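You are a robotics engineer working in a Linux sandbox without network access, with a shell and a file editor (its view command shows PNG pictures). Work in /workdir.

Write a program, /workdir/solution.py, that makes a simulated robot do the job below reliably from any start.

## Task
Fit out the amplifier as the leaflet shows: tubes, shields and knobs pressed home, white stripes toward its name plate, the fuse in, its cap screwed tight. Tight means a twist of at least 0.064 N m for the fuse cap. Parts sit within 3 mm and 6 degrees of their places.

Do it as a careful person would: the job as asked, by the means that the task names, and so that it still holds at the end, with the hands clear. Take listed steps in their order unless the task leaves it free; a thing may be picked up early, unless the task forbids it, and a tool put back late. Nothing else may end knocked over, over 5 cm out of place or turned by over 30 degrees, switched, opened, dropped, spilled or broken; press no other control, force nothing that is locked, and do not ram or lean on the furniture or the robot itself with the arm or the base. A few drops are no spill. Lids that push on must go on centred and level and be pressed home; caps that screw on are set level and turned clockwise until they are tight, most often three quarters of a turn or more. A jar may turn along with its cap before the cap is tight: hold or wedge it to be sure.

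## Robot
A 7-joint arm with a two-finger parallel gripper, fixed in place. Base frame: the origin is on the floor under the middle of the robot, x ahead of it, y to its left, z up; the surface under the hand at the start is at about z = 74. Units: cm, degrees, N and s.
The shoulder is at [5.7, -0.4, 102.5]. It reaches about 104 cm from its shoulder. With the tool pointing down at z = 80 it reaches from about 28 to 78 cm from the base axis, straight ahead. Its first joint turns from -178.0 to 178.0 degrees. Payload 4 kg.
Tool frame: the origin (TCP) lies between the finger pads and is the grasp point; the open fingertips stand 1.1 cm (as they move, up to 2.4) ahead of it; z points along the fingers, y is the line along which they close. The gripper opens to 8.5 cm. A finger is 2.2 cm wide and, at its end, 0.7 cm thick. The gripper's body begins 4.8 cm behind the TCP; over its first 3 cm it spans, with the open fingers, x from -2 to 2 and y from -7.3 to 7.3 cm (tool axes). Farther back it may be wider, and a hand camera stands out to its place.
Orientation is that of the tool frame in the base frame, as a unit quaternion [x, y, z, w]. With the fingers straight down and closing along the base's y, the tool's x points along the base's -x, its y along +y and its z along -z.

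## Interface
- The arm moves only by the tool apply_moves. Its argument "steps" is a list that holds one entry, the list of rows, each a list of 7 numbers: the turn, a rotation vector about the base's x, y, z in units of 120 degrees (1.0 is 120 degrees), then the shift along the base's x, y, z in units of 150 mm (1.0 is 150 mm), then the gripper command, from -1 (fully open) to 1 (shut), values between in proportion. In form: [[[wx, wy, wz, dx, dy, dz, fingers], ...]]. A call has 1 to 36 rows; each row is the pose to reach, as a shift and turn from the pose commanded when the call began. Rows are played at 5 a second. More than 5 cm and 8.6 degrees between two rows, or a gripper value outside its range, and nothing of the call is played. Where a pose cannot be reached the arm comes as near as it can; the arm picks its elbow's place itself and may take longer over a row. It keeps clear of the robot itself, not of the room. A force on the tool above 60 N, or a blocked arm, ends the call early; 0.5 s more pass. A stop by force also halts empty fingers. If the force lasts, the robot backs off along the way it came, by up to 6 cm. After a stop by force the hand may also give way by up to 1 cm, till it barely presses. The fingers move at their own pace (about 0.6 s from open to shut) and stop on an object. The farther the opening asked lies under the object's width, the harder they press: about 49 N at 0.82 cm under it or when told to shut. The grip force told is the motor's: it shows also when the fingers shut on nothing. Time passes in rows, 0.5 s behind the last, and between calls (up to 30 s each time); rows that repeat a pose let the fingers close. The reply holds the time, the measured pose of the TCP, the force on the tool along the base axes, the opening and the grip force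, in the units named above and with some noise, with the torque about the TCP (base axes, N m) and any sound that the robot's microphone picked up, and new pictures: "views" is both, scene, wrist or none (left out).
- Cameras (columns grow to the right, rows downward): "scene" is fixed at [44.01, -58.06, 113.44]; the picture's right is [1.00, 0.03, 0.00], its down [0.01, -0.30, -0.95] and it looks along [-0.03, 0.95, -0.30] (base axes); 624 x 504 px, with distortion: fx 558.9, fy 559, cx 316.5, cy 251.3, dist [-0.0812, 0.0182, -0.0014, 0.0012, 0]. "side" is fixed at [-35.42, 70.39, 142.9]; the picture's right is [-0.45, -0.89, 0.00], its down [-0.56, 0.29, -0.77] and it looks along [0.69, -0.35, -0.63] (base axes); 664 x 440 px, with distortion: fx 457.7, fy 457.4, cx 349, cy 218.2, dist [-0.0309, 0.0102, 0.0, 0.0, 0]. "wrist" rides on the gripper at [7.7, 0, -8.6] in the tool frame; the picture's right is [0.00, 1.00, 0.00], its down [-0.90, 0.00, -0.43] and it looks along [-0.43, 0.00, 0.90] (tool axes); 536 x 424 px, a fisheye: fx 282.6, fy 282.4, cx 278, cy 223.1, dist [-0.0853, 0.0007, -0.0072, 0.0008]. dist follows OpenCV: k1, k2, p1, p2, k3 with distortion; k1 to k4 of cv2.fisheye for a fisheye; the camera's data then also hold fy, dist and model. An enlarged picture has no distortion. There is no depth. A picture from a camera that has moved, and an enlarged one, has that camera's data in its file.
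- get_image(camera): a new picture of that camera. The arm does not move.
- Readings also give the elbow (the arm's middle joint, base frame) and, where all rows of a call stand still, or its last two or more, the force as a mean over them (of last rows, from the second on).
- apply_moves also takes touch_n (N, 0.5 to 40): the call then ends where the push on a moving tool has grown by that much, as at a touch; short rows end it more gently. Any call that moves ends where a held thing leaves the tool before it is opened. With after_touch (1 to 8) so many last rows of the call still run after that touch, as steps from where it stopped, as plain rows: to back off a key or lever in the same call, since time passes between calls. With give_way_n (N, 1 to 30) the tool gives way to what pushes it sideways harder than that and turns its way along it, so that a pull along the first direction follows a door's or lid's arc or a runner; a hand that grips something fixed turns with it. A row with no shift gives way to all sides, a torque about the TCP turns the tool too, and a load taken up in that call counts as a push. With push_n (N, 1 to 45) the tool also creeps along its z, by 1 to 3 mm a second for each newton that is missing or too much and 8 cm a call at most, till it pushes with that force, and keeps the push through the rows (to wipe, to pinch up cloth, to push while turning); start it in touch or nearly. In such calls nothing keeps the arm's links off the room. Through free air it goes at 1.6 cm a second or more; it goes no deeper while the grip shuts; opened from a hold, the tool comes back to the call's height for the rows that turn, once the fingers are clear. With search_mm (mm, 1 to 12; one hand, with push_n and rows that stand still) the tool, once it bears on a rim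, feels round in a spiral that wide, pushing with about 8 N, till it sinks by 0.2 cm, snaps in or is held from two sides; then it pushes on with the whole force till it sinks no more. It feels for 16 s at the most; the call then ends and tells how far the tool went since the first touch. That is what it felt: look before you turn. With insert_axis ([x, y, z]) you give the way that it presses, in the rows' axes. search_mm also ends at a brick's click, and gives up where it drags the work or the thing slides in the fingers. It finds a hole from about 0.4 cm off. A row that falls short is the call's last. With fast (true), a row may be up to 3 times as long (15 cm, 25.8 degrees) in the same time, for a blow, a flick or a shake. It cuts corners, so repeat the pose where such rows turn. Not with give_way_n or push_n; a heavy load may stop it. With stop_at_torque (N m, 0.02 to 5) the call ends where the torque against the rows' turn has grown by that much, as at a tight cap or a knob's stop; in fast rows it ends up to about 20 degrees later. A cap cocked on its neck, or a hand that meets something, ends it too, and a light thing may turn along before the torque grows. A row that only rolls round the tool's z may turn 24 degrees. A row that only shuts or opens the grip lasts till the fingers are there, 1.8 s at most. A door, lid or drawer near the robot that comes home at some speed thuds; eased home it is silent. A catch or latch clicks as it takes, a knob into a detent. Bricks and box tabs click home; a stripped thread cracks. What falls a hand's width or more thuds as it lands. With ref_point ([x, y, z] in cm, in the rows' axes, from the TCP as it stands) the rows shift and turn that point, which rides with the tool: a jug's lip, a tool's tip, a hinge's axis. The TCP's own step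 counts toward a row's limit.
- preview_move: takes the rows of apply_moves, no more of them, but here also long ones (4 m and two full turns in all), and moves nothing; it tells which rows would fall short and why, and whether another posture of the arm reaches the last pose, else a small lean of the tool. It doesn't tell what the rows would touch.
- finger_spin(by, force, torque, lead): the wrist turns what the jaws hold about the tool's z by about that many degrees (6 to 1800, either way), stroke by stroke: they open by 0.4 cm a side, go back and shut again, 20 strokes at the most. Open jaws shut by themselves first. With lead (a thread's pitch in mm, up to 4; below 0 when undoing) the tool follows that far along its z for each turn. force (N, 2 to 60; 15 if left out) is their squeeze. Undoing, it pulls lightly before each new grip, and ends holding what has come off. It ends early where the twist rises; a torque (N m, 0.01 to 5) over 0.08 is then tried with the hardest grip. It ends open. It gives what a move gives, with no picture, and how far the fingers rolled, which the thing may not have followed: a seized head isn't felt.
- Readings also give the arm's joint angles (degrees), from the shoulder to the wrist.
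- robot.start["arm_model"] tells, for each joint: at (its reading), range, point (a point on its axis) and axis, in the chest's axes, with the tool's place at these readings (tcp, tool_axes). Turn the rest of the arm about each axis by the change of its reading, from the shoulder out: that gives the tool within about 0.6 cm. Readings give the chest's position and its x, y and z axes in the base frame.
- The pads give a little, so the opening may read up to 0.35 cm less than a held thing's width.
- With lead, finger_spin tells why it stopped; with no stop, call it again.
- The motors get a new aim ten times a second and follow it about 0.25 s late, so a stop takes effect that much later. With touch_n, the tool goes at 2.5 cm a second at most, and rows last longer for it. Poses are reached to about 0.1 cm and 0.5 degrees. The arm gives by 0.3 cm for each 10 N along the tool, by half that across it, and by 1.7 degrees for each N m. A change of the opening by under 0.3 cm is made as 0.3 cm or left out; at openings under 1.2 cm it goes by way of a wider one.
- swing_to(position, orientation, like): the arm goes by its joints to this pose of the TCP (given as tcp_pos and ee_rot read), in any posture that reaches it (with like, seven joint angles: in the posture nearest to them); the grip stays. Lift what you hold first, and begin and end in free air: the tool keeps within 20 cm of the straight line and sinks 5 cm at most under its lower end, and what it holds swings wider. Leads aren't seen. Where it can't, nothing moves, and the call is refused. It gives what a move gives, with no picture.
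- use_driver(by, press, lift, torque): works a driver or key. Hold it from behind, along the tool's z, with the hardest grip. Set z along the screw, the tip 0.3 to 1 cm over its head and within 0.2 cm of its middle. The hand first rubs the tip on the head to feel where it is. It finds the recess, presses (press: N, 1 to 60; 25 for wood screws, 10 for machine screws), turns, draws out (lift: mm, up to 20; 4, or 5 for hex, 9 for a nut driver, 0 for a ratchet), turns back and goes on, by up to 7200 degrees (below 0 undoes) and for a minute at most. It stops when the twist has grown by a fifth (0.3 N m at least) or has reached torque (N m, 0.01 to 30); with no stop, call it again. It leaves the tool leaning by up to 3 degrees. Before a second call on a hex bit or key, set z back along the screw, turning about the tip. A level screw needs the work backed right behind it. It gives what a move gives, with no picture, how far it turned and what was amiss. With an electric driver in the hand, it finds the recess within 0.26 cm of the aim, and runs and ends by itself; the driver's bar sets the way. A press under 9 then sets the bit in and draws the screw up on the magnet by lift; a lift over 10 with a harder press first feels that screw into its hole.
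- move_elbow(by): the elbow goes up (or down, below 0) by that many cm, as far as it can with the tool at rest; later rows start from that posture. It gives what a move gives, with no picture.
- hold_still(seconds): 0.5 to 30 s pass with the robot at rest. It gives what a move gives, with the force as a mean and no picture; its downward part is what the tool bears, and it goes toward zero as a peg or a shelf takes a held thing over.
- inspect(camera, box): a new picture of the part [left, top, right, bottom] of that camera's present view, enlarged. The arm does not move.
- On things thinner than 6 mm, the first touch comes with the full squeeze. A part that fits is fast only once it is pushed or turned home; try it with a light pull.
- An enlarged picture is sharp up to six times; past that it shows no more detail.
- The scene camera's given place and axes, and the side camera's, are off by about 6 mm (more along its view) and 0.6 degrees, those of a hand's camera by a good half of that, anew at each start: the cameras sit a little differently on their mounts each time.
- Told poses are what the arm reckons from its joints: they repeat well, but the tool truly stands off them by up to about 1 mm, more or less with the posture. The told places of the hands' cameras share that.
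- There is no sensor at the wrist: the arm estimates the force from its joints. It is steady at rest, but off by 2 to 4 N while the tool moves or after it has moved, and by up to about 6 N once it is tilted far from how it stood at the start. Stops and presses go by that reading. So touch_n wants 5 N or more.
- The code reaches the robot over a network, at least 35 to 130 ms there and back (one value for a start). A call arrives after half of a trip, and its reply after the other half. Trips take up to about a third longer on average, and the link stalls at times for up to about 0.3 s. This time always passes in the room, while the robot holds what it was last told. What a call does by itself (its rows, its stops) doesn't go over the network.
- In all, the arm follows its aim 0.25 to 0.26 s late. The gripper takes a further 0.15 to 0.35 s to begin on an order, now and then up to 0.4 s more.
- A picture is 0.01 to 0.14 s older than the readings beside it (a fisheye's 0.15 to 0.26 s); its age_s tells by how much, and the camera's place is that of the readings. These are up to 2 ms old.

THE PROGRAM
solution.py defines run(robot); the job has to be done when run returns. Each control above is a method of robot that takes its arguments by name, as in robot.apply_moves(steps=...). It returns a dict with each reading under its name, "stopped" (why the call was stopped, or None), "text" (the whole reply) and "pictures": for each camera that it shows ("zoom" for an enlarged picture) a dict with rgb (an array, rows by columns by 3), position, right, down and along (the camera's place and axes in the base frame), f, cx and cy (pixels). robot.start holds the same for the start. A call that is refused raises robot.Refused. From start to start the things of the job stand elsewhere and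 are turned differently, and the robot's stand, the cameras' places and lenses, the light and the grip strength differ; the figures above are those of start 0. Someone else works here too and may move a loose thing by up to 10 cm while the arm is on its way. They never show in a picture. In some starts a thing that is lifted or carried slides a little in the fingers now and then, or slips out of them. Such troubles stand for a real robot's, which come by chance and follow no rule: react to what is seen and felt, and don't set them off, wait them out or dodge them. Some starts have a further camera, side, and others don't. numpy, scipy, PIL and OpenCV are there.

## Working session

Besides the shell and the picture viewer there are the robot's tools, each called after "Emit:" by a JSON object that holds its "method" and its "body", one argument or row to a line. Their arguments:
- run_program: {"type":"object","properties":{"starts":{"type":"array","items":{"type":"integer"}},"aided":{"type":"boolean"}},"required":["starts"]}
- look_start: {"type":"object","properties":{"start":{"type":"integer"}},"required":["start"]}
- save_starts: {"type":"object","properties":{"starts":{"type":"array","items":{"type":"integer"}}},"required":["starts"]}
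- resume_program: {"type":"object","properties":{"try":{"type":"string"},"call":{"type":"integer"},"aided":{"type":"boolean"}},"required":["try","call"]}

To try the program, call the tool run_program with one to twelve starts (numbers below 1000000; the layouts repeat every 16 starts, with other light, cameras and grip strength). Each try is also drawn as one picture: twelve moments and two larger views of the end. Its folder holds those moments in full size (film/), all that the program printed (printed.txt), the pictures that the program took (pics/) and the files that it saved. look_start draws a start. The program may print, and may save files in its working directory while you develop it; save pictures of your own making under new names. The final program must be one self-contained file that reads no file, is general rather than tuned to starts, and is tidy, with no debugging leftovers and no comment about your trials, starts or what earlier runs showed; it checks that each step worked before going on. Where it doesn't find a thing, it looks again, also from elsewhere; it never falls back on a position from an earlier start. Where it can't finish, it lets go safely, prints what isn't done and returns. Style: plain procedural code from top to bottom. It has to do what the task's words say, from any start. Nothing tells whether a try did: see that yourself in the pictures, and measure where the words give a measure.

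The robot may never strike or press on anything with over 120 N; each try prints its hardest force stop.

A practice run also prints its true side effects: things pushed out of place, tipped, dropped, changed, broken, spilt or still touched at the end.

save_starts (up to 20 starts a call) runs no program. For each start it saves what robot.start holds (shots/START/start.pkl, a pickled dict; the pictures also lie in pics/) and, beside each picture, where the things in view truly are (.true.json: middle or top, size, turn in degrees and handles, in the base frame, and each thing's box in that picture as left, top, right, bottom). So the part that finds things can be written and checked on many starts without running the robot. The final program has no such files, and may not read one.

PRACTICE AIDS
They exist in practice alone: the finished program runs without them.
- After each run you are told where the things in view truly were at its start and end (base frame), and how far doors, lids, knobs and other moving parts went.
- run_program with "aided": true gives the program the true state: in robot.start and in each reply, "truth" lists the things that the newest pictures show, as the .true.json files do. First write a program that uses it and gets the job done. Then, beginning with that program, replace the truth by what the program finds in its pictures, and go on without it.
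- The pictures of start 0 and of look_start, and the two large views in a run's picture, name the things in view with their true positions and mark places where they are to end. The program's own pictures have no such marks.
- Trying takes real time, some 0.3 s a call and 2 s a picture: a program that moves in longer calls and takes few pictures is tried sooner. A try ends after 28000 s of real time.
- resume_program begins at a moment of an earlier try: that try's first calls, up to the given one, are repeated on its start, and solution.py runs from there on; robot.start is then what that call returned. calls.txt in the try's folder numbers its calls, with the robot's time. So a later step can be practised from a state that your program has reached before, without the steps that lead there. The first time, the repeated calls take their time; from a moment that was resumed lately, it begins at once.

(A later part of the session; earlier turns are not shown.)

```bash
cd /workdir && cat src/35_world.py src/40_motion.py src/50_vision.py | tail -c +29501; cat src/55_amplifier.py
```

```text
# ---------------------------------------------------------------- finding the amplifier

def socket_edges(eye):
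    """The outer rims of the six sockets' tops, in the amplifier's frame."""
    spokes = ring(np.arange(0, 360, 10))
    points = [spot + spokes * shape.radius for shape, spot in FITTINGS[:6]]
    return np.vstack(points), np.tile(np.cross(EZ, spokes), (6, 1))


def guess_amplifier(job, shot):
    """The likeliest poses of the amplifier in one wide picture, from the pattern of its sockets."""
    cell, count = 0.25, 400
    origin = shot.told[:3, 3] * [1, 1, 0] - cell * count / 2 * np.array([1, 1, 0])
    cells = origin + np.pad(grid(np.arange(count), np.arange(count)) * cell, ((0, 0), (0, 1)))
    to_camera = inverse(camera_pose(job, shot))
    roundness = {}
    for shape, spot in FITTINGS[0], FITTINGS[3]:
        total = 0
        for radius in shape.radius, shape.rims[:, 1].min():
            for spoke in ring(np.arange(0, 360, 30)):
                pixels, normals = drawn(shot, place(to_camera, cells + spoke * radius + spot[2] * EZ),
                                        to_camera[:3, :3] @ np.cross(EZ, spoke))
                total = total + edge_match(shot, pixels, normals, blur=0.7)
        roundness[shape.radius] = cv2.dilate(np.sqrt(np.maximum(total, 0)).reshape(count, count), np.ones((2, 2)))
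    guesses = []
    for heading in range(0, 360, 3):
        total = sum(np.roll(roundness[shape.radius], -np.round(place(turn(EZ, heading), spot)[:2] / cell).astype(int),
                            axis=(0, 1)) for shape, spot in FITTINGS[:6])
        guesses.append((total.max(), shift(cells[np.argmax(total)]) @ turn(EZ, heading)))
    return [frame for _, frame in sorted(guesses, key=lambda guess: -guess[0])[:4]]


def fit_amplifier(job, shots, frame, reaches, screens=()):
    """The amplifier's pose near the given one that suits the shots, and how well its sockets match there."""
    def placed(values):
        return frame @ twist([values[0], values[1], values[2], 0, 0, values[3]])

    outline = visible_outline(job, socket_edges, screens)
    frame = placed(fit_outline(shots, outline, lambda values: in_cameras(job, shots, placed(values)), [1, 1, 0.5, 3], reaches))
    matches = outline_matches(shots, outline, in_cameras(job, shots, frame))
    return frame, matches.sum() / max(len(matches), 100 * len(shots))


def calibrate(job, shots):
    """Fits how the hand camera truly sits, together with the amplifier's pose; tells how well the sockets match."""
    outline = visible_outline(job, socket_edges, [])
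    sockets = BIG_SOCKETS + SMALL_SOCKETS
    seen = []
    for shot, frame in zip(shots, in_cameras(job, shots, job.amp)):
        frame, _ = fit_amplifier(job, [shot], shift(best_slide(shot, outline, frame, 1.8)) @ job.amp, [0.2, 0.15, 0.1])
        seen.append(unit(place(in_cameras(job, [shot], frame)[0], sockets)))
    amp = pose(job.amp[:3, :3], job.amp[:3, 3] * [1, 1, 0])
    spread = np.array([0.4, 0.4, 0.5, 0.5, 0.5, 0.5, 1, 1, 0.03, 2])

    def placing(values):
        job.camera_error = twist(values[:6])
        job.amp = amp @ twist([values[6], values[7], values[8], 0, 0, values[9]])
        return in_cameras(job, shots, job.amp)

    def misfit(values):
        return np.append(800 * (unit(place(placing(values), sockets)) - seen), values / spread)

    rough = least_squares(misfit, np.zeros(10), loss="soft_l1").x
    values = fit_outline(shots, outline, placing, spread, [0.15, 0.1, 0.08, 0.06], rough)
    return min(outline_matches([shot], outline, [frame]).mean() for shot, frame in zip(shots, placing(values)))


def wide_views(job):
    """Wide pictures from where the hand stands, then from high above the table, all round the robot's front."""
    yield job.lens
    here = bearing(job.aim[:3, 3])
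    for heading in sorted(range(-90, 91, 30), key=lambda heading: abs(heading - here)):
        travel(job, aloft(job, heading) @ turn(EY, 20))
        rest(job)
        yield read_picture(job, job.robot.get_image(camera="wrist")["pictures"]["wrist"])


def find_amplifier(job):
    """Finds the amplifier by its sockets, and calibrates the hand camera on them."""
    for shot in wide_views(job):
        frame, match = max((fit_amplifier(job, [shot], guess, [0.6, 0.4, 0.3]) for guess in guess_amplifier(job, shot)),
                           key=lambda result: result[1])
        if match < 0.35:
            continue
        sockets = place(frame, [0, 2, 81.3])
        overview = look_at(job, sockets, 13, 36)
        frame, match = max((fit_amplifier(job, [overview], guess, [0.6, 0.4, 0.2]) for guess in guess_amplifier(job, overview)),
                           key=lambda result: result[1])
        if match < 0.45:
            continue
        unknown, job.amp, sockets = job.unexplored, frame, place(frame, [0, 2, 81.3])
        job.unexplored = [box(frame, (-80, 80), (20, 80), (0, 102)), box(frame, (-80, -19), (-40, 20), (0, 88)),
                          box(frame, (19, 80), (-40, 20), (0, 88))]
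        outward = bearing(sockets - place(job.chest, job.arm["point"][1]))
        side = 1 if job.reading["joint angles"][6] > 0 else -1
        shots = [overview]
        for heading, height, reach in ((125, 45, 25), (70, 75, 22), (0, 55, 26), (-70, 45, 23), (-125, 70, 30)):
            way = ring(outward + side * heading) + np.tan(np.radians(height)) * EZ
            shots.append(look_at(job, sockets, 9, reach, way, eagerness=4))
        if calibrate(job, shots) > 0.45:
            return
        job.amp, job.unexplored, job.camera_error = None, unknown, np.eye(4)
    raise Trouble("the amplifier was not found")


def find_polygon(job, shots, corners, xs, ys, headings):
    """The pose, among these places in the amplifier's frame, of a thing with this rim; None if it is not there."""
    points, directions = polygon_outline(corners, 3.0)
    choices = grid(xs, ys, headings)
    frames = job.amp @ shift(choices * [1, 1, 0]) @ turn(EZ, choices[:, 2])
    total = 0
    for shot in shots:
        seen = inverse(camera_pose(job, shot)) @ frames
        pixels, normals = drawn(shot, place(seen, points), directions @ np.swapaxes(seen[:, :3, :3], 1, 2))
        total = total + edge_match(shot, pixels, normals, blur=shot.focus[0] / 110).sum(axis=1)
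    outline = visible_outline(job, lambda eye: polygon_outline(corners, 1.0), [])
    fits = []
    for frame in frames[np.argsort(-total)[:6]]:
        def placed(values):
            return frame @ twist([values[0], values[1], 0, 0, 0, values[2]])

        frame = placed(fit_outline(shots, outline, lambda values: in_cameras(job, shots, placed(values)),
                                   [1, 1, 3], [0.8, 0.6, 0.3]))
        matches = outline_matches(shots, outline, in_cameras(job, shots, frame))
        fits.append((matches.sum() / max(len(matches), 80), frame))
    match, frame = max(fits, key=lambda fit: fit[0])
    return frame if match > 0.4 else None
```

```bash
cd /workdir && cat src/60_parts.py src/65_stripes.py
```

```text
# ---------------------------------------------------------------- finding the parts

def middle(shape, frame):
    return place(frame, shape.length / 2 * EZ)


def tilt(frame):
    return angle(frame[..., :3, 2], EZ)


def colour_map(shot, colour):
    """From -1 to 1 for each pixel: how well it shows that colour."""
    if colour not in shot.fields:
        red, green, blue = np.moveaxis(cv2.GaussianBlur(shot.rgb, (0, 0), 1.0) + 3, 2, 0)
        brightest = np.maximum(np.maximum(red, green), blue)
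        level = np.median(brightest)
        shot.fields[colour] = np.clip({
            "black": lambda: (0.62 - brightest / level) / 0.15,
            "metal": lambda: np.minimum(brightest / level - 0.4, blue / brightest - 0.45) / 0.15,
            "red": lambda: (0.47 - green / red) / 0.12,
            "yellow": lambda: np.minimum(0.45 - blue / green, green / red - 0.5) / 0.1,
        }[colour](), -1, 1).astype(np.float32)
    return shot.fields[colour]


def painted_spots(shape, eye):
    """For each painted piece that the eye sees: its colour and points on it."""
    spokes = ring(np.arange(0, 360, 30))
    for (foot, head, lower, upper), colour in shape.paint:
        share = np.array([0.2, 0.5, 0.8])[:, None, None]
        points = spokes * (lower + share * (upper - lower)) + (foot + share * (head - foot)) * EZ
        facing = np.sum(unit(spokes * (head - foot) + (lower - upper) * EZ) * unit(eye - points), axis=-1)
        if np.any(facing > 0.3):
            yield colour, points[facing > 0.3]


def part_outline(job, shape, screens):
    return visible_outline(job, lambda eye: round_outline(shape, eye, min(0.25, shape.radius / 4)), screens)


def part_match(job, shots, shape, frame, screens):
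    """From about 0 to 1: how well the shots show such a part at this pose, by its edges and its colours."""
    frames = in_cameras(job, shots, frame)
    edges = outline_matches(shots, part_outline(job, shape, screens), frames)
    colours = [np.ones(1)]
    for shot, seen in zip(shots, frames):
        for colour, points in painted_spots(shape, inverse(seen)[:3, 3]):
            points = points[in_view(job, shot, place(frame, points), screens)]
            colours.append(sample(colour_map(shot, colour), project(shot, place(seen, points))))
    return edges.sum() / (len(edges) + 8) - 0.2 * (1 - np.concatenate(colours).mean())


def fit_part(job, shots, shape, frame, screens, reaches, spread=(0.5, 0.5, 0.5, 10, 10, 10), axes=np.eye(4)):
    """The part's pose near the given one that suits the shots best, and its match.

    spread tells how far it may have shifted along, and turned about, these axes through its middle.
    """
    pivot = pose(axes[:3, :3], middle(shape, frame))
    local = inverse(pivot) @ frame
    values = fit_outline(shots, part_outline(job, shape, screens),
                         lambda values: in_cameras(job, shots, pivot @ twist(values) @ local), spread, reaches)
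    frame = pivot @ twist(values) @ local
    return frame, part_match(job, shots, shape, frame, screens)


def refit(job, shot, shape, frames, screens, spread, axes=np.eye(4)):
    """The part's pose and match in one shot: near the first of these poses, unless another suits clearly better."""
    seen = inverse(camera_pose(job, shot)) @ frames
    points, directions = part_outline(job, shape, screens)(shot, seen[0])
    if len(points) < 5:
        return frames[0], 0.0
    pixels, normals = drawn(shot, place(seen, points[::2]), directions[::2] @ np.swapaxes(seen[:, :3, :3], 1, 2))
    rough = edge_match(shot, pixels, normals, round(0.06 * shot.focus[0] / seen[0, 2, 3])).mean(axis=1)
    best = fit_part(job, [shot], shape, frames[0], screens, [0.3, 0.2, 0.1, 0.06], spread, axes)
    least = best[1] + 0.2
    for _ in range(3 if best[1] < 0.4 else 0):
        frame = frames[np.argmax(rough)]
        rough[(distance(frames, frame) < 0.35) & (angle(frames[:, :3, 2], frame[:3, 2]) < 9)] = -1
        frame, match = fit_part(job, [shot], shape, frame, screens, [0.15, 0.1, 0.08, 0.06], spread, axes)
        if match > least:
            best, least = (frame, match), match
    return best


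def resting_turns(shape):
    """Ways in which the part may be turned where it rests, with its middle at the origin."""
    tilts = [30, 60, 90, 105, 125, 150] if shape.length < 3 * shape.radius else [76, 90, 104]
    ways = grid(tilts, np.linspace(0, 360, int(5 * shape.length) + 8, endpoint=False))
    ways = np.vstack([ways, grid([0] if shape.holes else [0, 180], [0])])
    return turn(EZ, ways[:, 1]) @ turn(EY, ways[:, 0]) @ shift(-shape.length / 2 * EZ)


def rough_poses(job, shots, shape, spots):
    """For each way of resting, the spot of a small patch where the part suits the shots best: (match, pose)."""
    keel = np.array([[max(lower, upper), 0, height] for foot, head, lower, upper in shape.hull
                     for height in np.linspace(foot, head, int((head - foot) / 1.5) + 2)])
    views = [(shot, inverse(camera_pose(job, shot))) for shot in shots]
    for frame in resting_turns(shape):
        underside = spots[:, None] + place(frame, keel)
        middles = spots + np.max(surface_height(job, underside) - underside[..., 2], axis=1)[:, None] * EZ
        centre = np.median(middles, axis=0)
        matches = 0
        for shot, to_camera in views:
            seen = to_camera @ shift(centre) @ frame
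            eye = inverse(seen)[:3, 3]
            points, directions = round_outline(shape, eye, 0.22 * np.sqrt(shape.length * shape.radius))
            pixels, normals = drawn(shot, place(seen, points), directions @ seen[:3, :3].T)
            slides = (project(shot, place(to_camera, middles)) - project(shot, place(to_camera, centre)))[:, None]
            blur = round(0.15 * shot.focus[0] / place(to_camera, spots[0])[2])
            matches = matches + blur / 2 * edge_match(shot, pixels + slides, normals, blur).mean(axis=1)
            colours = [sample(colour_map(shot, colour), project(shot, place(seen, points[::2])) + slides)
                       for colour, points in painted_spots(shape, eye)]
            matches -= 0.2 * (1 - np.hstack(colours).mean(axis=1)) if colours else 0
        yield matches.max(), shift(middles[np.argmax(matches)]) @ frame


def overlap(shape, frame, things):
    """How deep the part's core reaches into the things."""
    axis = place(frame, np.outer(np.linspace(0.6, shape.length - 0.6, 9), EZ))
    return 0.5 * min(shape.radius, 1.0) - clearance(things, axis[None])[0]


def sightings(job, shots, kinds, point, span, without=()):
    """Fitted poses of such parts within span of the point, clear of all that is known: (match, kind, pose), best first."""
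    things = obstacles(job, without)
    found = []
    for kind in sorted(set(kinds)):
        shape = SHAPES[kind]
        spots = np.pad(grid(*[np.arange(-6, 6.1, 0.25)] * 2), ((0, 0), (0, 1)))
        spots = point + spots[np.linalg.norm(spots, axis=1) < span + 0.42 * shape.length]
        spots[:, 2] = surface_height(job, spots)
        spots = spots[clearance(things, (spots + EZ)[:, None]) > 0.4]
        tried = []
        for _, frame in sorted(rough_poses(job, shots, shape, spots), key=lambda guess: -guess[0]) if len(spots) else ():
            if len(tried) < 5 and all(angle(frame[:3, 2], other[:3, 2]) > 25 or distance(frame, other) > 2 for other in tried):
                tried.append(frame)
                frame, match = fit_part(job, shots, shape, frame, things, [0.5, 0.4, 0.3, 0.2, 0.12, 0.08])
                if overlap(shape, frame, things) < 0:
                    found.append((match, kind, frame))
    return sorted(found, key=lambda sighting: (0.2 - sighting[0]) * SHAPES[sighting[1]].length ** 0.6)


def oddness(job, shot, spots, things):
    """How little the surfaces at these spots look bare in the shot, from 0 to 1; -1 where it does not show them."""
    to_camera = inverse(camera_pose(job, shot))
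    brightness = np.log(cv2.GaussianBlur(shot.rgb, (0, 0), 1.2).sum(axis=2) + 30)
    contrast = cv2.morphologyEx(brightness, cv2.MORPH_GRADIENT, np.ones((5, 5)))
    odd = np.maximum(np.clip((contrast - 0.12) / 0.15, 0, 1), np.clip(colour_map(shot, "black"), 0, 1) / 4)
    shown = in_view(job, shot, spots + 0.1 * EZ, things, border=8)
    return np.where(shown, sample(odd, project(shot, place(to_camera, spots))), -1)


def odd_places(job, shots, low, high, highest):
    """Places of an area (in the amplifier's frame) where the shots show something unexplained, the oddest first."""
    xs, ys = np.arange(low[0], high[0], 0.3), np.arange(low[1], high[1], 0.3)
    spots = place(job.amp, grid(xs, ys, [0]))
    spots[:, 2] = surface_height(job, spots)
    levels = spots[:, 2].reshape(len(xs), len(ys))
    plain = (ndimage.morphological_gradient(levels, 3) == 0) & (levels < highest)
    for hole in place(job.amp, BIG_HOLES + SMALL_HOLES + FUSE_HOLES):
        plain &= np.linalg.norm(spots - hole, axis=1).reshape(levels.shape) > 1.3
    things = [(frame, half + 0.15 * is_round, is_round) for frame, half, is_round in obstacles(job)]
    total, weight = np.zeros(levels.shape), np.zeros(levels.shape)
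    for shot in shots:
        odd = oddness(job, shot, spots, things).reshape(levels.shape)
        steepness = unit(shot.told[:3, 3] - spots)[:, 2].reshape(levels.shape) ** 20
        trust = ndimage.binary_erosion(odd >= 0) * plain * steepness
        total, weight = total + trust * odd, weight + trust
    density = (ndimage.gaussian_filter(total / (weight + 1e-6), 2.5)
               / (0.3 + 0.7 * ndimage.gaussian_filter(1.0 * (weight > 1e-6), 2.5)))
    peaks = np.flatnonzero((density == ndimage.maximum_filter(density, 9)) & (density > 0.12))
    return [(density.flat[peak], spots[peak] + EZ) for peak in peaks[np.argsort(-density.flat[peaks])]]


def in_hole(job, shape, hole):
    return job.amp @ shift(np.array(hole) - shape.sink * EZ)


def standing_sightings(job, shots, kinds, point=None):
    """Fitted poses of such parts in the holes made for them (near the point, if given), the best first."""
    things = obstacles(job)
    found = []
    for kind in sorted(set(kinds)):
        shape = SHAPES[kind]
        for frame in (in_hole(job, shape, hole) for hole in shape.holes):
            if point is None or np.linalg.norm((frame[:3, 3] - point)[:2]) < 3:
                frame, match = fit_part(job, shots, shape, frame, things, [0.15, 0.1], (0.05, 0.05, 0.03, 1, 1, 1))
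                found.append((match, kind, frame))
    return sorted(found, key=lambda sighting: -sighting[0])


def missing_kinds(job):
    """The kinds of parts that the job needs and whose places are not known."""
    missing = [kind for kind, _ in STEPS]
    for part in job.parts:
        missing.remove(part.kind)
    return missing


def loose_parts(job, kind):
    return [part for part in job.parts if part.kind == kind and not part.fitted]


def known_parts(job):
    return [thing for part in job.parts for thing in hull_drums(part.shape, part.pose)]


def accept(job, found, then=SURE_MATCH):
    """Takes sure sightings of missing parts into the list of parts; after the first, those that match better than then."""
    least = SURE_MATCH
    for match, kind, frame in found:
        if match > least and kind in missing_kinds(job) and overlap(SHAPES[kind], frame, known_parts(job)) < 0:
            job.parts.append(SimpleNamespace(kind=kind, shape=SHAPES[kind], pose=frame, fitted=False, tries=0))
            least = then
            log(job, "found", kind, round(match, 2), where(job, job.parts[-1]))


def survey(job, low, high):
    """Pictures from above of an area of the amplifier's frame, lane by lane, as far as the arm reaches."""
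    xs, ys = (np.linspace(start, end, 2 * int(np.ceil((end - start) / 23)) + 1)[1::2] for start, end in zip(low, high))
    shots = []
    for lane, y in enumerate(ys):
        for x in xs[::-1 if lane % 2 else 1]:
            with suppress(Trouble):
                shots.append(look_at(job, place(job.amp, [x, y, 76]), 16, 37, eagerness=2))
    return shots


def identify_parts(job, shots, low, high, highest):
    """Finds missing parts in an area that the shots show: in their holes, then by close looks at all that is odd."""
    accept(job, standing_sightings(job, shots, missing_kinds(job)))
    visited = []
    for least in (0.55, 0.4, 0.25):
        places = [spot for density, spot in odd_places(job, shots, low, high, highest) if density > least][:20]
        if least < 0.5:
            places[:0] = [place(job.amp, hole) + EZ for kind in missing_kinds(job) for hole in SHAPES[kind].holes
                          if np.all((low < np.array(hole[:2])) & (high > np.array(hole[:2])))]
        while places and missing_kinds(job):
            spot = places.pop(int(np.argmin(np.linalg.norm(places - job.aim[:3, 3], axis=1))) if least > 0.5 else 0)
            if (clearance(known_parts(job), spot[None, None])[0] < 0.9
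                    or any(np.linalg.norm(spot - other) < 1.5 for other in visited)):
                continue
            visited.append(spot)
            with suppress(Trouble):
                close = [look_at(job, spot, 7.5, 25)]
                close.append(look_at(job, spot, 7.5, 25, earlier=close))
                accept(job, standing_sightings(job, close, missing_kinds(job), spot))
                accept(job, sightings(job, close, missing_kinds(job), spot, 1.6), then=CLEAR_MATCH)
        if not missing_kinds(job):
            break


def take_stock(job):
    """Surveys the table: the leaflet and the basket, which the hand has to keep clear of, and all the parts."""
    shots = survey(job, *WORK_AREA)
    amp = job.amp
    back = [look_at(job, place(amp, [x, 28, 86]), 24, 42, amp[:3, :3] @ [0, -0.6, 1]) for x in (-8, 14)]
    leaflet = find_polygon(job, back + shots[-4:-1], LEAFLET_FACE, np.arange(-30, 30), np.arange(15, 34, 0.7), np.arange(-24, 25, 2))
    side = [look_at(job, place(amp, [52, 18, 80]), 24, 42)]
    basket = find_polygon(job, side + shots[4:7], BASKET_RIM, np.arange(44, 66, 0.8), np.arange(5, 32, 0.8), np.arange(-90, 90, 3))
    job.bystanders = [box(amp, (-120, -58), (-12, 80), (0, 115))]
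    job.bystanders += [box(amp, (-40, 40), (20, 80), (0, 101))] if leaflet is None else [
        box(leaflet @ shift(LEAFLET_FACE[0] * EZ) @ turn(EX, -30), (-21, 21), (0, 9), (-0.3, 30.1))]
    job.bystanders += [box(amp, (38, 80), (2, 60), (0, 86))] if basket is None else [
        box(basket, (-12.6, 12.6), (-15.6, 15.6), (0, 83)), box(basket, (-10, 10), (-12, 12), (0, 86))]
    job.unexplored = [box(amp, (-80, 80), (-40, 40), (0, 82))]
    identify_parts(job, shots, *WORK_AREA, highest=78)
    job.unexplored = []


def search(job, kind):
    """Seeks a part: round where it was lost, then all over the work area, then beyond it."""
    low, high = np.array(WORK_AREA)
    areas = [(low, high), (low - 14, high + (14, 4))]
    if job.lost_near is not None:
        spot = place(inverse(job.amp), job.lost_near)[:2]
        areas.insert(0, (spot - 11.4, spot + 11.4))
    set_fingers(job, FULL_OPENING)
    job.unexplored = [box(job.amp, (-80, 80), (-40, 40), (0, 82))]
    for area in areas:
        if not loose_parts(job, kind):
            identify_parts(job, survey(job, *area), *area, highest=82)
    job.unexplored, job.lost_near = [], None
    return loose_parts(job, kind)


# ---------------------------------------------------------------- stripes

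SPINS = np.arange(0, 360, 2)


def stripe_contrast(job, shot, shape, frame, screens):
    """For each spin of the part: how much whiter the shot is on its stripe than beside it, and how well that shows."""
    stripe = shape.stripe
    lines = stripe.points + np.multiply.outer([-0.85, -0.25, 0.25, 0.85], stripe.width * EX)[:, None]
    points = place(turn(EZ, SPINS), lines.reshape(-1, 3)).reshape(-1, 3)
    normals = place(turn(EZ, SPINS), np.tile(stripe.normals, (4, 1))).reshape(-1, 3)
    seen = inverse(camera_pose(job, shot)) @ frame
    eye = inverse(seen)[:3, 3]
    weight = np.maximum(np.sum(normals * unit(eye - points), axis=1) - 0.2, 0)
    weight *= in_view(job, shot, place(frame, points), screens) & ~self_hidden(shape, points, eye)
    white = np.log(sample(shot.rgb.min(axis=2), project(shot, place(seen, points))) + 15)
    weight, white = weight.reshape(len(SPINS), 4, -1).min(axis=1), white.reshape(len(SPINS), 4, -1)
    contrast = white[:, 1:3].min(axis=1) - white[:, ::3].max(axis=1)
    return np.sum(weight * contrast, axis=1), weight.sum(axis=1)


def find_stripe(job, shots, part, screens):
    """Spins the part's pose to where the shots show its stripe, or else to the middle of the side that they don't show."""
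    shape = SHAPES[part.kind]
    contrast, weight = np.sum([stripe_contrast(job, shot, shape, part.pose, screens) for shot in shots], axis=0)
    contrast = ndimage.gaussian_filter1d(contrast / (weight + 0.5), 1, mode="wrap")
    hidden = -ndimage.gaussian_filter1d(weight, 20, mode="wrap")
    seen = contrast.max() > 0.3
    log(job, "stripe", np.round([contrast.max(), np.max(contrast[np.abs(wrapped(SPINS - SPINS[np.argmax(contrast)])) > 25]), weight[np.argmax(contrast)]], 2))
    part.shape = SimpleNamespace(**{**vars(shape), "stripe_seen": seen})
    part.pose = part.pose @ turn(EZ, SPINS[np.argmax(contrast if seen else hidden)])
    if seen:
        part.pose, _ = fit_part(job, shots, part.shape, part.pose, screens, [0.1, 0.08, 0.06], (0.1, 0.1, 0.1, 2, 2, 5))


def by_top_stripe(job, shot, shape, frame):
    """The pose spun to the direction of the stripe on the part's top, if it has one there."""
    if not shape.stripe_seen or shape.stripe.normals[-1, 2] < 0.9:
        return frame
    on_top = shape.stripe.normals[:, 2] > 0.9
    points = np.vstack([shape.stripe.points[on_top] + side * shape.stripe.width * EX for side in (-0.5, 0.5)])
    outline = visible_outline(job, lambda eye: (points, np.tile(EY, (len(points), 1))), [])
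    values = fit_outline([shot], outline, lambda values: in_cameras(job, [shot], frame @ shift(values[0] * EX) @ turn(EZ, values[1])),
                         [0.1, 30], [0.1, 0.06, 0.04, 0.03])
    return frame @ turn(EZ, values[1])
```

```bash
cd /workdir && cat src/70_planning.py src/80_handling.py
```

```text
# ---------------------------------------------------------------- choosing grasps

ROLLS = np.arange(0, 360, 15)


def side_grips(shape, pitches, pitch_cost=0.0):
    """Sound ways to hold the part by its sides: the tool's poses in the part's frame, their costs, the width held.

    A pitch is the angle between the hand and the part's axis; 0 takes it from above.
    """
    low, high = shape.grip
    heights = np.linspace(low + 0.2, high - 0.1, 7)
    choices = grid(pitches, heights, [0.3, 0.6, 1.1], [0, 180])
    tools = (shift(choices[:, 1:2] * EZ) @ turn(EY, choices[:, 0]) @ FINGERS_DOWN @ turn(EZ, choices[:, 3])
             @ shift((choices[:, 2:3] - fingertip_reach(shape.width)) * EZ))
    line = np.outer(np.linspace(low, high, 60), EZ)
    x, _, z = np.moveaxis(place(inverse(tools), line) - fingertip_reach(shape.width) * EZ, -1, 0)
    contact = ((np.abs(x) < 1.05) & (z < -0.05) & (z > -3.7)).mean(axis=1) * (high - low)
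    points, margins = hand_points(shape.width)
    room = clearance(hull_drums(shape, np.eye(4)), place(tools, points), margins - 0.1 * (margins == 0.1))
    cost = 3 / (contact + 0.01) + 0.5 / choices[:, 2] * np.sin(np.radians(choices[:, 0])) ** 2 + pitch_cost * choices[:, 0]
    sound = (room > -0.07) & (contact > 0.65)
    return tools[sound], cost[sound], shape.width


def end_grips(shape):
    """Ways to hold a short part by its two ends, in the same form."""
    choices = grid([0.1, 0.5], [0, 180])
    tools = (shift(shape.length / 2 * EZ) @ turn(EY, -90) @ turn(EZ, 90 + choices[:, 1])
             @ shift((choices[:, :1] - fingertip_reach(shape.length)) * EZ))
    return tools, 4 - 2 * choices[:, 0], shape.length


def pose_costs(job, tools, width, opening, things, care):
    """What it costs to have the hand at each of these poses, shut to the width and open; infinite where it can't be."""
    flat = tools.reshape(-1, 4, 4)
    cost, room = np.full(len(flat), np.inf), np.zeros(len(flat))
    left = np.flatnonzero((flat[:, 2, 2] < -0.3) & (np.abs(flat[:, 2, 1]) < 0.55))
    for tool in job.refused:
        left = left[(distance(flat[left], tool) > 3) | (np.sum(flat[left, :3, :3] * tool[:3, :3], axis=(1, 2)) < 2.85)]
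    corners = np.vstack([place(frame, grid(*[[-1, 1]] * 3) * half) for frame, half, _ in hand_boxes(width)[:2]])
    points, margins = hand_points(opening)
    margins = np.append(np.zeros(len(corners)), margins - (1 - care) * np.minimum(margins, 0.7))
    points = np.vstack([corners, points])
    for chosen in (slice(len(corners)), slice(None, None, 9), slice(None)):
        room[left] = clearance(things, place(flat[left], points[chosen]), margins[chosen], cap=1.2)
        left = left[room[left] > 0.14]
    if len(left):
        strain = np.maximum(*(postures(job, shift(rise * EZ) @ flat[left])[1] for rise in (0, 4.5)))
        cost[left] = strain + 0.5 / room[left] + (angle(flat[left, :3, 2], -EZ) / 50) ** 2 + 4 * np.abs(flat[left, 2, 1])
    return cost.reshape(tools.shape[:-2])


def moves(job, part, grips, goals, spin_cost):
    """For each goal (cost, pose) that the part can be brought to, spun about its axis, the cheapest move; best first."""
    kinds, kind_cost, width = grips
    things = obstacles(job, [part])
    level = bearing(part.pose[2]) if tilt(part.pose) % 172 > 8 else 0
    grasps = turn(EZ, ROLLS)[None] @ kinds[:, None]
    spins = (ROLLS[None] - ROLLS[:, None] - level) % 360
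    found = []
    for tightness, gap, care in ((0, 1.1, 1.0), (1.5, 0.55, 1.0), (5, 0.55, 0.3)):
        if found and found[0].cost < tightness + 7:
            break
        taking = pose_costs(job, part.pose @ turn(EZ, level) @ grasps, width, width + gap, things, care)
        usable = np.isfinite(taking).any(axis=1)
        taking = (taking + kind_cost[:, None] + tightness)[usable]
        for goal_cost, goal in goals if usable.any() else ():
            leaving = pose_costs(job, goal @ grasps[usable], width, width + gap, things, care)
            total = goal_cost + taking[:, :, None] + leaving[:, None] + spin_cost(spins)
            kind, first, last = np.unravel_index(np.argmin(total), total.shape)
            if np.isfinite(total.min()):
                found.append(SimpleNamespace(cost=total.min(), grasp=turn(EZ, level) @ grasps[usable][kind, first], width=width,
                                             opening=width + gap, goal=goal @ turn(EZ, spins[first, last])))
        found.sort(key=lambda move: move.cost)
    return found


def free_poses(job, part, stances, count):
    """Some poses for the part on level, free places that are handy for the arm: (cost, pose).

    A stance is the part's pose over a spot whose x axis points at the robot.
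    """
    shape, shoulder = part.shape, place(job.chest, job.arm["point"][1])
    spots = place(job.amp, grid(np.arange(-46, 47, 1.5), np.arange(-12, 19, 1.5), [0]))
    spots[:, 2] = surface_height(job, spots)
    spots = spots[spots[:, 2] < BLOCK_TOP]
    frames = ((shift(spots) @ turn(EZ, bearing(shoulder - spots)))[:, None] @ stances).reshape(-1, 4, 4)
    spots = np.repeat(spots, len(stances), axis=0)
    axis = place(frames, np.outer(np.linspace(0.3, shape.length - 0.3, 5), EZ))
    around = axis[:, :, None] + (shape.radius + 0.8) * ring(np.arange(0, 360, 45))
    level = np.all(surface_height(job, around) == spots[:, 2, None, None], axis=(1, 2))
    others = [(frame, half, is_round) for frame, half, is_round in obstacles(job, [part])
              if is_round or frame[2, 3] + half[2] > RACK_TOP + 1]
    free = clearance(others, axis, cap=9.0) - shape.radius
    cost = (6 / np.maximum(free, 0.1) + ((np.hypot(*(spots - shoulder)[:, :2].T) - 48) / 12) ** 2
            + distance(frames, part.pose) / 50)
    found = []
    for index in np.flatnonzero(level & (free > 1.2))[np.argsort(cost[level & (free > 1.2)])]:
        if len(found) < count and all(distance(frames[index], frame) + angle(frames[index, :3, 2], frame[:3, 2]) / 8 > 7
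                                      for _, frame in found):
            found.append((cost[index], frames[index]))
    return found


def stands(job, part):
    """Upright poses to set the part down in: free holes for a part on pins, else free spots (cost, pose)."""
    if not part.shape.holes:
        return free_poses(job, part, np.eye(4)[None], 5)
    others = [other.pose for other in job.parts if other is not part]
    frames = [in_hole(job, part.shape, hole) for hole in part.shape.holes]
    return [(np.hypot(*frame[:2, 3]) / 20, frame) for frame in frames if all(distance(frame, other) > 2.5 for other in others)]


def beds(job, part):
    """Lying poses on free spots, with the part's head to the robot's side (cost, pose)."""
    shape = part.shape
    stances = shift(shape.radius * EZ) @ turn(EZ, [-80, -40, 40, 80]) @ turn(EY, 90) @ shift(-shape.length / 2 * EZ)
    return free_poses(job, part, stances, 8)


def any_spin(spins):
    return 0 * spins


def stripe_in_line(spins):
    return np.where(spins == 0, 0, np.inf)


def stripe_to_front(spins):
    return np.abs(wrapped(spins)) / 120


def moves_home(job, part, home):
    """Ways to take the upright part from above and bring it to its place."""
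    grips = side_grips(part.shape, [0] if part.kind == "fuse cap" else [0, 8, 16], pitch_cost=0.25)
    return moves(job, part, grips, [(0, home)], stripe_in_line if part.shape.stripe else any_spin)


def moves_upright(job, part):
    """Ways to set the part down on its foot, somewhere else."""
    slant = tilt(part.pose)
    grips = side_grips(part.shape, [0, 8, 15, 30, 45] if slant < 60 else [35, 45, 55, 63, 70])
    goals = [(cost, goal) for cost, goal in stands(job, part) if slant > 8 or distance(goal, part.pose) > 3]
    return moves(job, part, grips, goals, stripe_to_front if part.shape.stripe else any_spin) if slant < 135 else []


def moves_to_bed(job, part):
    """Ways to lay the part down on a free place."""
    shape, goals = part.shape, beds(job, part)
    found = moves(job, part, side_grips(shape, [45, 60, 75, 90, 105, 120, 135]), goals, any_spin)
    if shape.length < FULL_OPENING - 1.5 and not shape.holes and abs(tilt(part.pose) - 90) < 20:
        found += moves(job, part, end_grips(shape), goals, any_spin)
    return sorted(found, key=lambda move: move.cost)


def plan_move(job, part, home=None):
    """The part's next move, or None: home if it stands upright, else onto its foot, else to lie where it can be stood up."""
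    if home is not None and tilt(part.pose) < 8 and (part.shape.stripe_seen or not part.shape.stripe):
        for move in moves_home(job, part, home):
            return move
    upright = moves_upright(job, part)
    if upright and upright[0].cost < 12.5:
        return upright[0]
    was = part.pose
    for move in moves_to_bed(job, part)[:5]:
        part.pose = move.goal
        following = moves_upright(job, part)
        part.pose = was
        if following and (not upright or max(move.cost, following[0].cost) + 3 < upright[0].cost):
            return move
    return upright[0] if upright else None


# ---------------------------------------------------------------- handling a part

def picture_size(shape):
    return max(shape.length / 2, shape.radius) + 1.3


def look_at_part(job, part, side, earlier=()):
    return look_at(job, middle(part.shape, part.pose), picture_size(part.shape) + 0.7, 17 + part.shape.length / 2,
                   side, earlier, [part], eagerness=2)


def stripe_side(part, heading=0):
    """The way to look at an upright part's stripe from."""
    return EZ + 0.65 * part.pose[:3, :3] @ ring(heading - 90)


def locate(job, part):
    """Measures the part's pose from two sides, and finds its stripe."""
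    shape, screens = SHAPES[part.kind], obstacles(job, [part])
    set_fingers(job, FULL_OPENING)
    for _ in range(2):
        if tilt(part.pose) > 8:
            sides = [EZ + 0.5 * part.pose[:3, 2], EZ - 0.5 * part.pose[:3, 2]]
        else:
            sides = [stripe_side(part, -35), stripe_side(part, 35)] if shape.holes and shape.stripe else [EZ, EZ]
        shots, point = [], middle(shape, part.pose)
        for side in sides:
            shots.append(look_at_part(job, part, side, shots))
        frame, match = fit_part(job, shots, shape, part.pose, screens, [0.3, 0.2, 0.12, 0.08])
        log(job, "located", part.kind, round(match, 2), np.round(distance(frame, part.pose), 2))
        for other_match, _, other in sightings(job, shots, [part.kind], point, 1.0, [part])[:1]:
            if other_match > match + 0.03:
                log(job, "better", round(other_match, 2), np.round(distance(frame, other), 2), np.round(angle(frame[:3, 2], other[:3, 2])))
                frame, match = other, other_match
        if match < SURE_MATCH:
            lose(job, part, point, f"the {part.kind} is not where it was")
        part.pose = frame
        if np.linalg.norm(middle(shape, frame) - point) < 1.5:
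            break
    if shape.stripe:
        find_stripe(job, shots, part, screens)
        while tilt(part.pose) < 8 and not part.shape.stripe_seen and len(shots) < 4:
            shots.append(look_at_part(job, part, stripe_side(part), shots))
            find_stripe(job, shots, part, screens)
        if tilt(part.pose) < 8:
            part.pose = by_top_stripe(job, shots[0], part.shape, part.pose)
    log(job, where(job, part))
    record(job, shots, part.pose, part)


def over(part, tool, opening):
    """The tool's pose lifted till its fingertips are a little higher than the part."""
    tips = np.vstack([place(frame, grid(*[[-1, 1]] * 3) * half) for frame, half, _ in hand_boxes(opening, tool)[:2]])
    return shift((place(part.pose, hull_points(part.shape))[:, 2].max() + 0.8 - tips[:, 2].min()) * EZ) @ tool


def take(job, part, move):
    """Grips the part as planned, after a last look at it from just above, and lifts it."""
    shape = part.shape
    set_fingers(job, move.opening)
    travel(job, over(part, part.pose @ move.grasp, move.opening))
    shot = snap(job, middle(shape, part.pose), picture_size(shape))
    slides = np.vstack([[0, 0, 0], grid(*[np.arange(-0.6, 0.61, 0.1)] * 2, [0])])
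    frame, match = refit(job, shot, shape, shift(slides) @ part.pose, obstacles(job, [part]), (0.15, 0.15, 0.02, 0.3, 0.3, 3))
    log(job, "last look", round(match, 2), np.round((frame - part.pose)[:3, 3], 2), np.round(turn_between(part.pose, frame), 1))
    if match < FAINT_MATCH:
        raise Trouble(f"the {part.kind} does not show under the hand")
    part.pose = frame
    record(job, shot, frame, part)
    tool = part.pose @ move.grasp
    if not glide(job, over(part, tool, move.opening), tool, step=0.6, touch_n=12):
        state(job, "met")
        job.refused.append(tool)
        raise Trouble(f"the hand met something on its way down to the {part.kind}")
    rest(job)
    job.in_hand = shift(place(inverse(tool_pose(job)), tool[:3, 3]) * [1, 0, 1]) @ inverse(move.grasp)
    set_fingers(job, 0)
    rest(job)
    log(job, "shut", job.reading["finger_gap"], job.reading["grasp_force"], job.reading["wrist_force"], np.round((tool_pose(job) - tool)[:3, 3], 2))
    if abs(job.reading["finger_gap"] - move.width + 0.1) > 0.35:
        set_fingers(job, move.opening)
        raise Trouble(f"the fingers missed the {part.kind}")
    job.held = part
    glide(job, shift((shape.sink + 1.5) * EZ) @ tool, step=0.8)
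    measure_held(job)


def measure_held(job):
    """Measures how the part sits in the hand, also if it has slid; tells whether it was seen there."""
    shape = job.held.shape
    rest(job)
    tool = tool_pose(job)
    shot = snap(job, middle(shape, tool @ job.in_hand), picture_size(shape) + 0.3)
    slips = np.vstack([[0, 0, 0], grid(np.arange(-0.9, 0.91, 0.15), np.arange(-0.6, 1.81, 0.15), np.arange(-24, 25, 6))])
    frames = tool @ shift(slips[:, :2] @ [EX, EZ]) @ turn(EY, slips[:, 2]) @ job.in_hand
    sight = middle(shape, job.in_hand) - CAMERA_MOUNT[:3, 3]
    axes = tool @ turn(EY, np.degrees(np.arctan2(sight[0], sight[2])))
    frame, match = refit(job, shot, shape, frames, [], (0.1, 0.03, 0.01, 1, 2, 1), axes)
    record(job, shot, frame)
    log(job, "held", round(match, 2), "foot", np.round((inverse(tool) @ frame - job.in_hand)[:3, 3], 2), "turn", np.round(turn_between(job.in_hand, inverse(tool) @ frame), 1), "top", np.round(turn_between(frame, by_top_stripe(job, shot, shape, frame))[2], 1))
    if match > FAINT_MATCH:
        job.in_hand = inverse(tool) @ (by_top_stripe(job, shot, shape, frame) if tilt(frame) < 25 else frame)
    return match > FAINT_MATCH


def holding_at(job, goal, height=0.0):
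    """The tool's pose that has the held part this high above the goal."""
    return shift(height * EZ) @ goal @ inverse(job.in_hand)


def height_over(job, goal):
    return (tool_pose(job) @ job.in_hand - goal)[2, 3]


def lower(job, goal, depth):
    """Takes the held part over the goal and lowers it there, the last depth of the way into a hole or over a fitting.

    Tells whether it got there.
    """
    travel(job, holding_at(job, goal, depth + 1.8))
    measure_held(job)
    points, _ = hand_points(job.reading["finger_gap"])
    if clearance(obstacles(job), place(holding_at(job, goal), points)[None])[0] < -0.1:
        raise Trouble(f"the {job.held.kind} has slid too far in the fingers")
    glide(job, holding_at(job, goal, depth + 1.0), holding_at(job, goal, depth + 0.35), step=0.5)
    glide(job, holding_at(job, goal, -0.3), step=0.1 if depth < 3 else 0.15, touch_n=6)
    state(job, "touch")
    for options in ({}, {"search_mm": 5}) if depth else ():
        if height_over(job, goal) > 0.35:
            push(job, 8, 8, **options)
            state(job, f"nudged {options}")
            push(job, 2, 4)
    if height_over(job, goal) > 0.35:
        measure_held(job)
    return height_over(job, goal) < 0.35


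def let_go(job, opening):
    """Opens the fingers and lifts them off the part."""
    part, job.held = job.held, None
    part.pose = tool_pose(job) @ job.in_hand
    set_fingers(job, opening)
    glide(job, over(part, job.aim, opening), step=1.0)


def put_down(job, goal, opening):
    """Sets the held part down on a free place or in a hole made for it."""
    part = job.held
    depth = part.shape.sink if tilt(goal) < 8 else 0
    if not lower(job, goal, depth):
        job.refused.append(holding_at(job, goal))
        glide(job, holding_at(job, goal, depth + 2), step=0.5)
        raise Trouble(f"the {part.kind} did not get down to its place")
    let_go(job, opening)
    if tilt(goal) < 8:
        part.pose = shift((part.pose - goal)[:3, 3] * [1, 1, 0] * (depth == 0)) @ goal


def relocate(job, part):
    """Takes the part to a free place, upright if it can; tells whether there was a way."""
    locate(job, part)
    move = plan_move(job, part)
    if move:
        take(job, part, move)
        put_down(job, move.goal, move.opening)
    return move is not None


def set_aside(job):
    """Sets the held part down, however it sits in the hand; where no free place suits, straight down."""
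    part, width = job.held, job.reading["finger_gap"]
    goals = np.array([goal @ spin for _, goal in stands(job, part) + beds(job, part) for spin in turn(EZ, ROLLS)])
    cost = pose_costs(job, goals @ inverse(job.in_hand), width, width + 0.6, obstacles(job), 0.3) + tilt(goals) / 20
    if np.isfinite(cost.min()):
        put_down(job, goals[np.argmin(cost)], width + 0.6)
    else:
        glide(job, shift((TABLE_TOP - job.aim[2, 3]) * EZ) @ job.aim, step=0.4, touch_n=6)
        let_go(job, width + 0.6)


def recover(job):
    """Gets the hand empty and clear after a step has failed."""
    play(job, np.array([job.aim] * 4))
    if job.held:
        set_aside(job)
    elif job.aim[2, 3] < 92:
        glide(job, shift(4 * EZ) @ job.aim, step=1.0)
```

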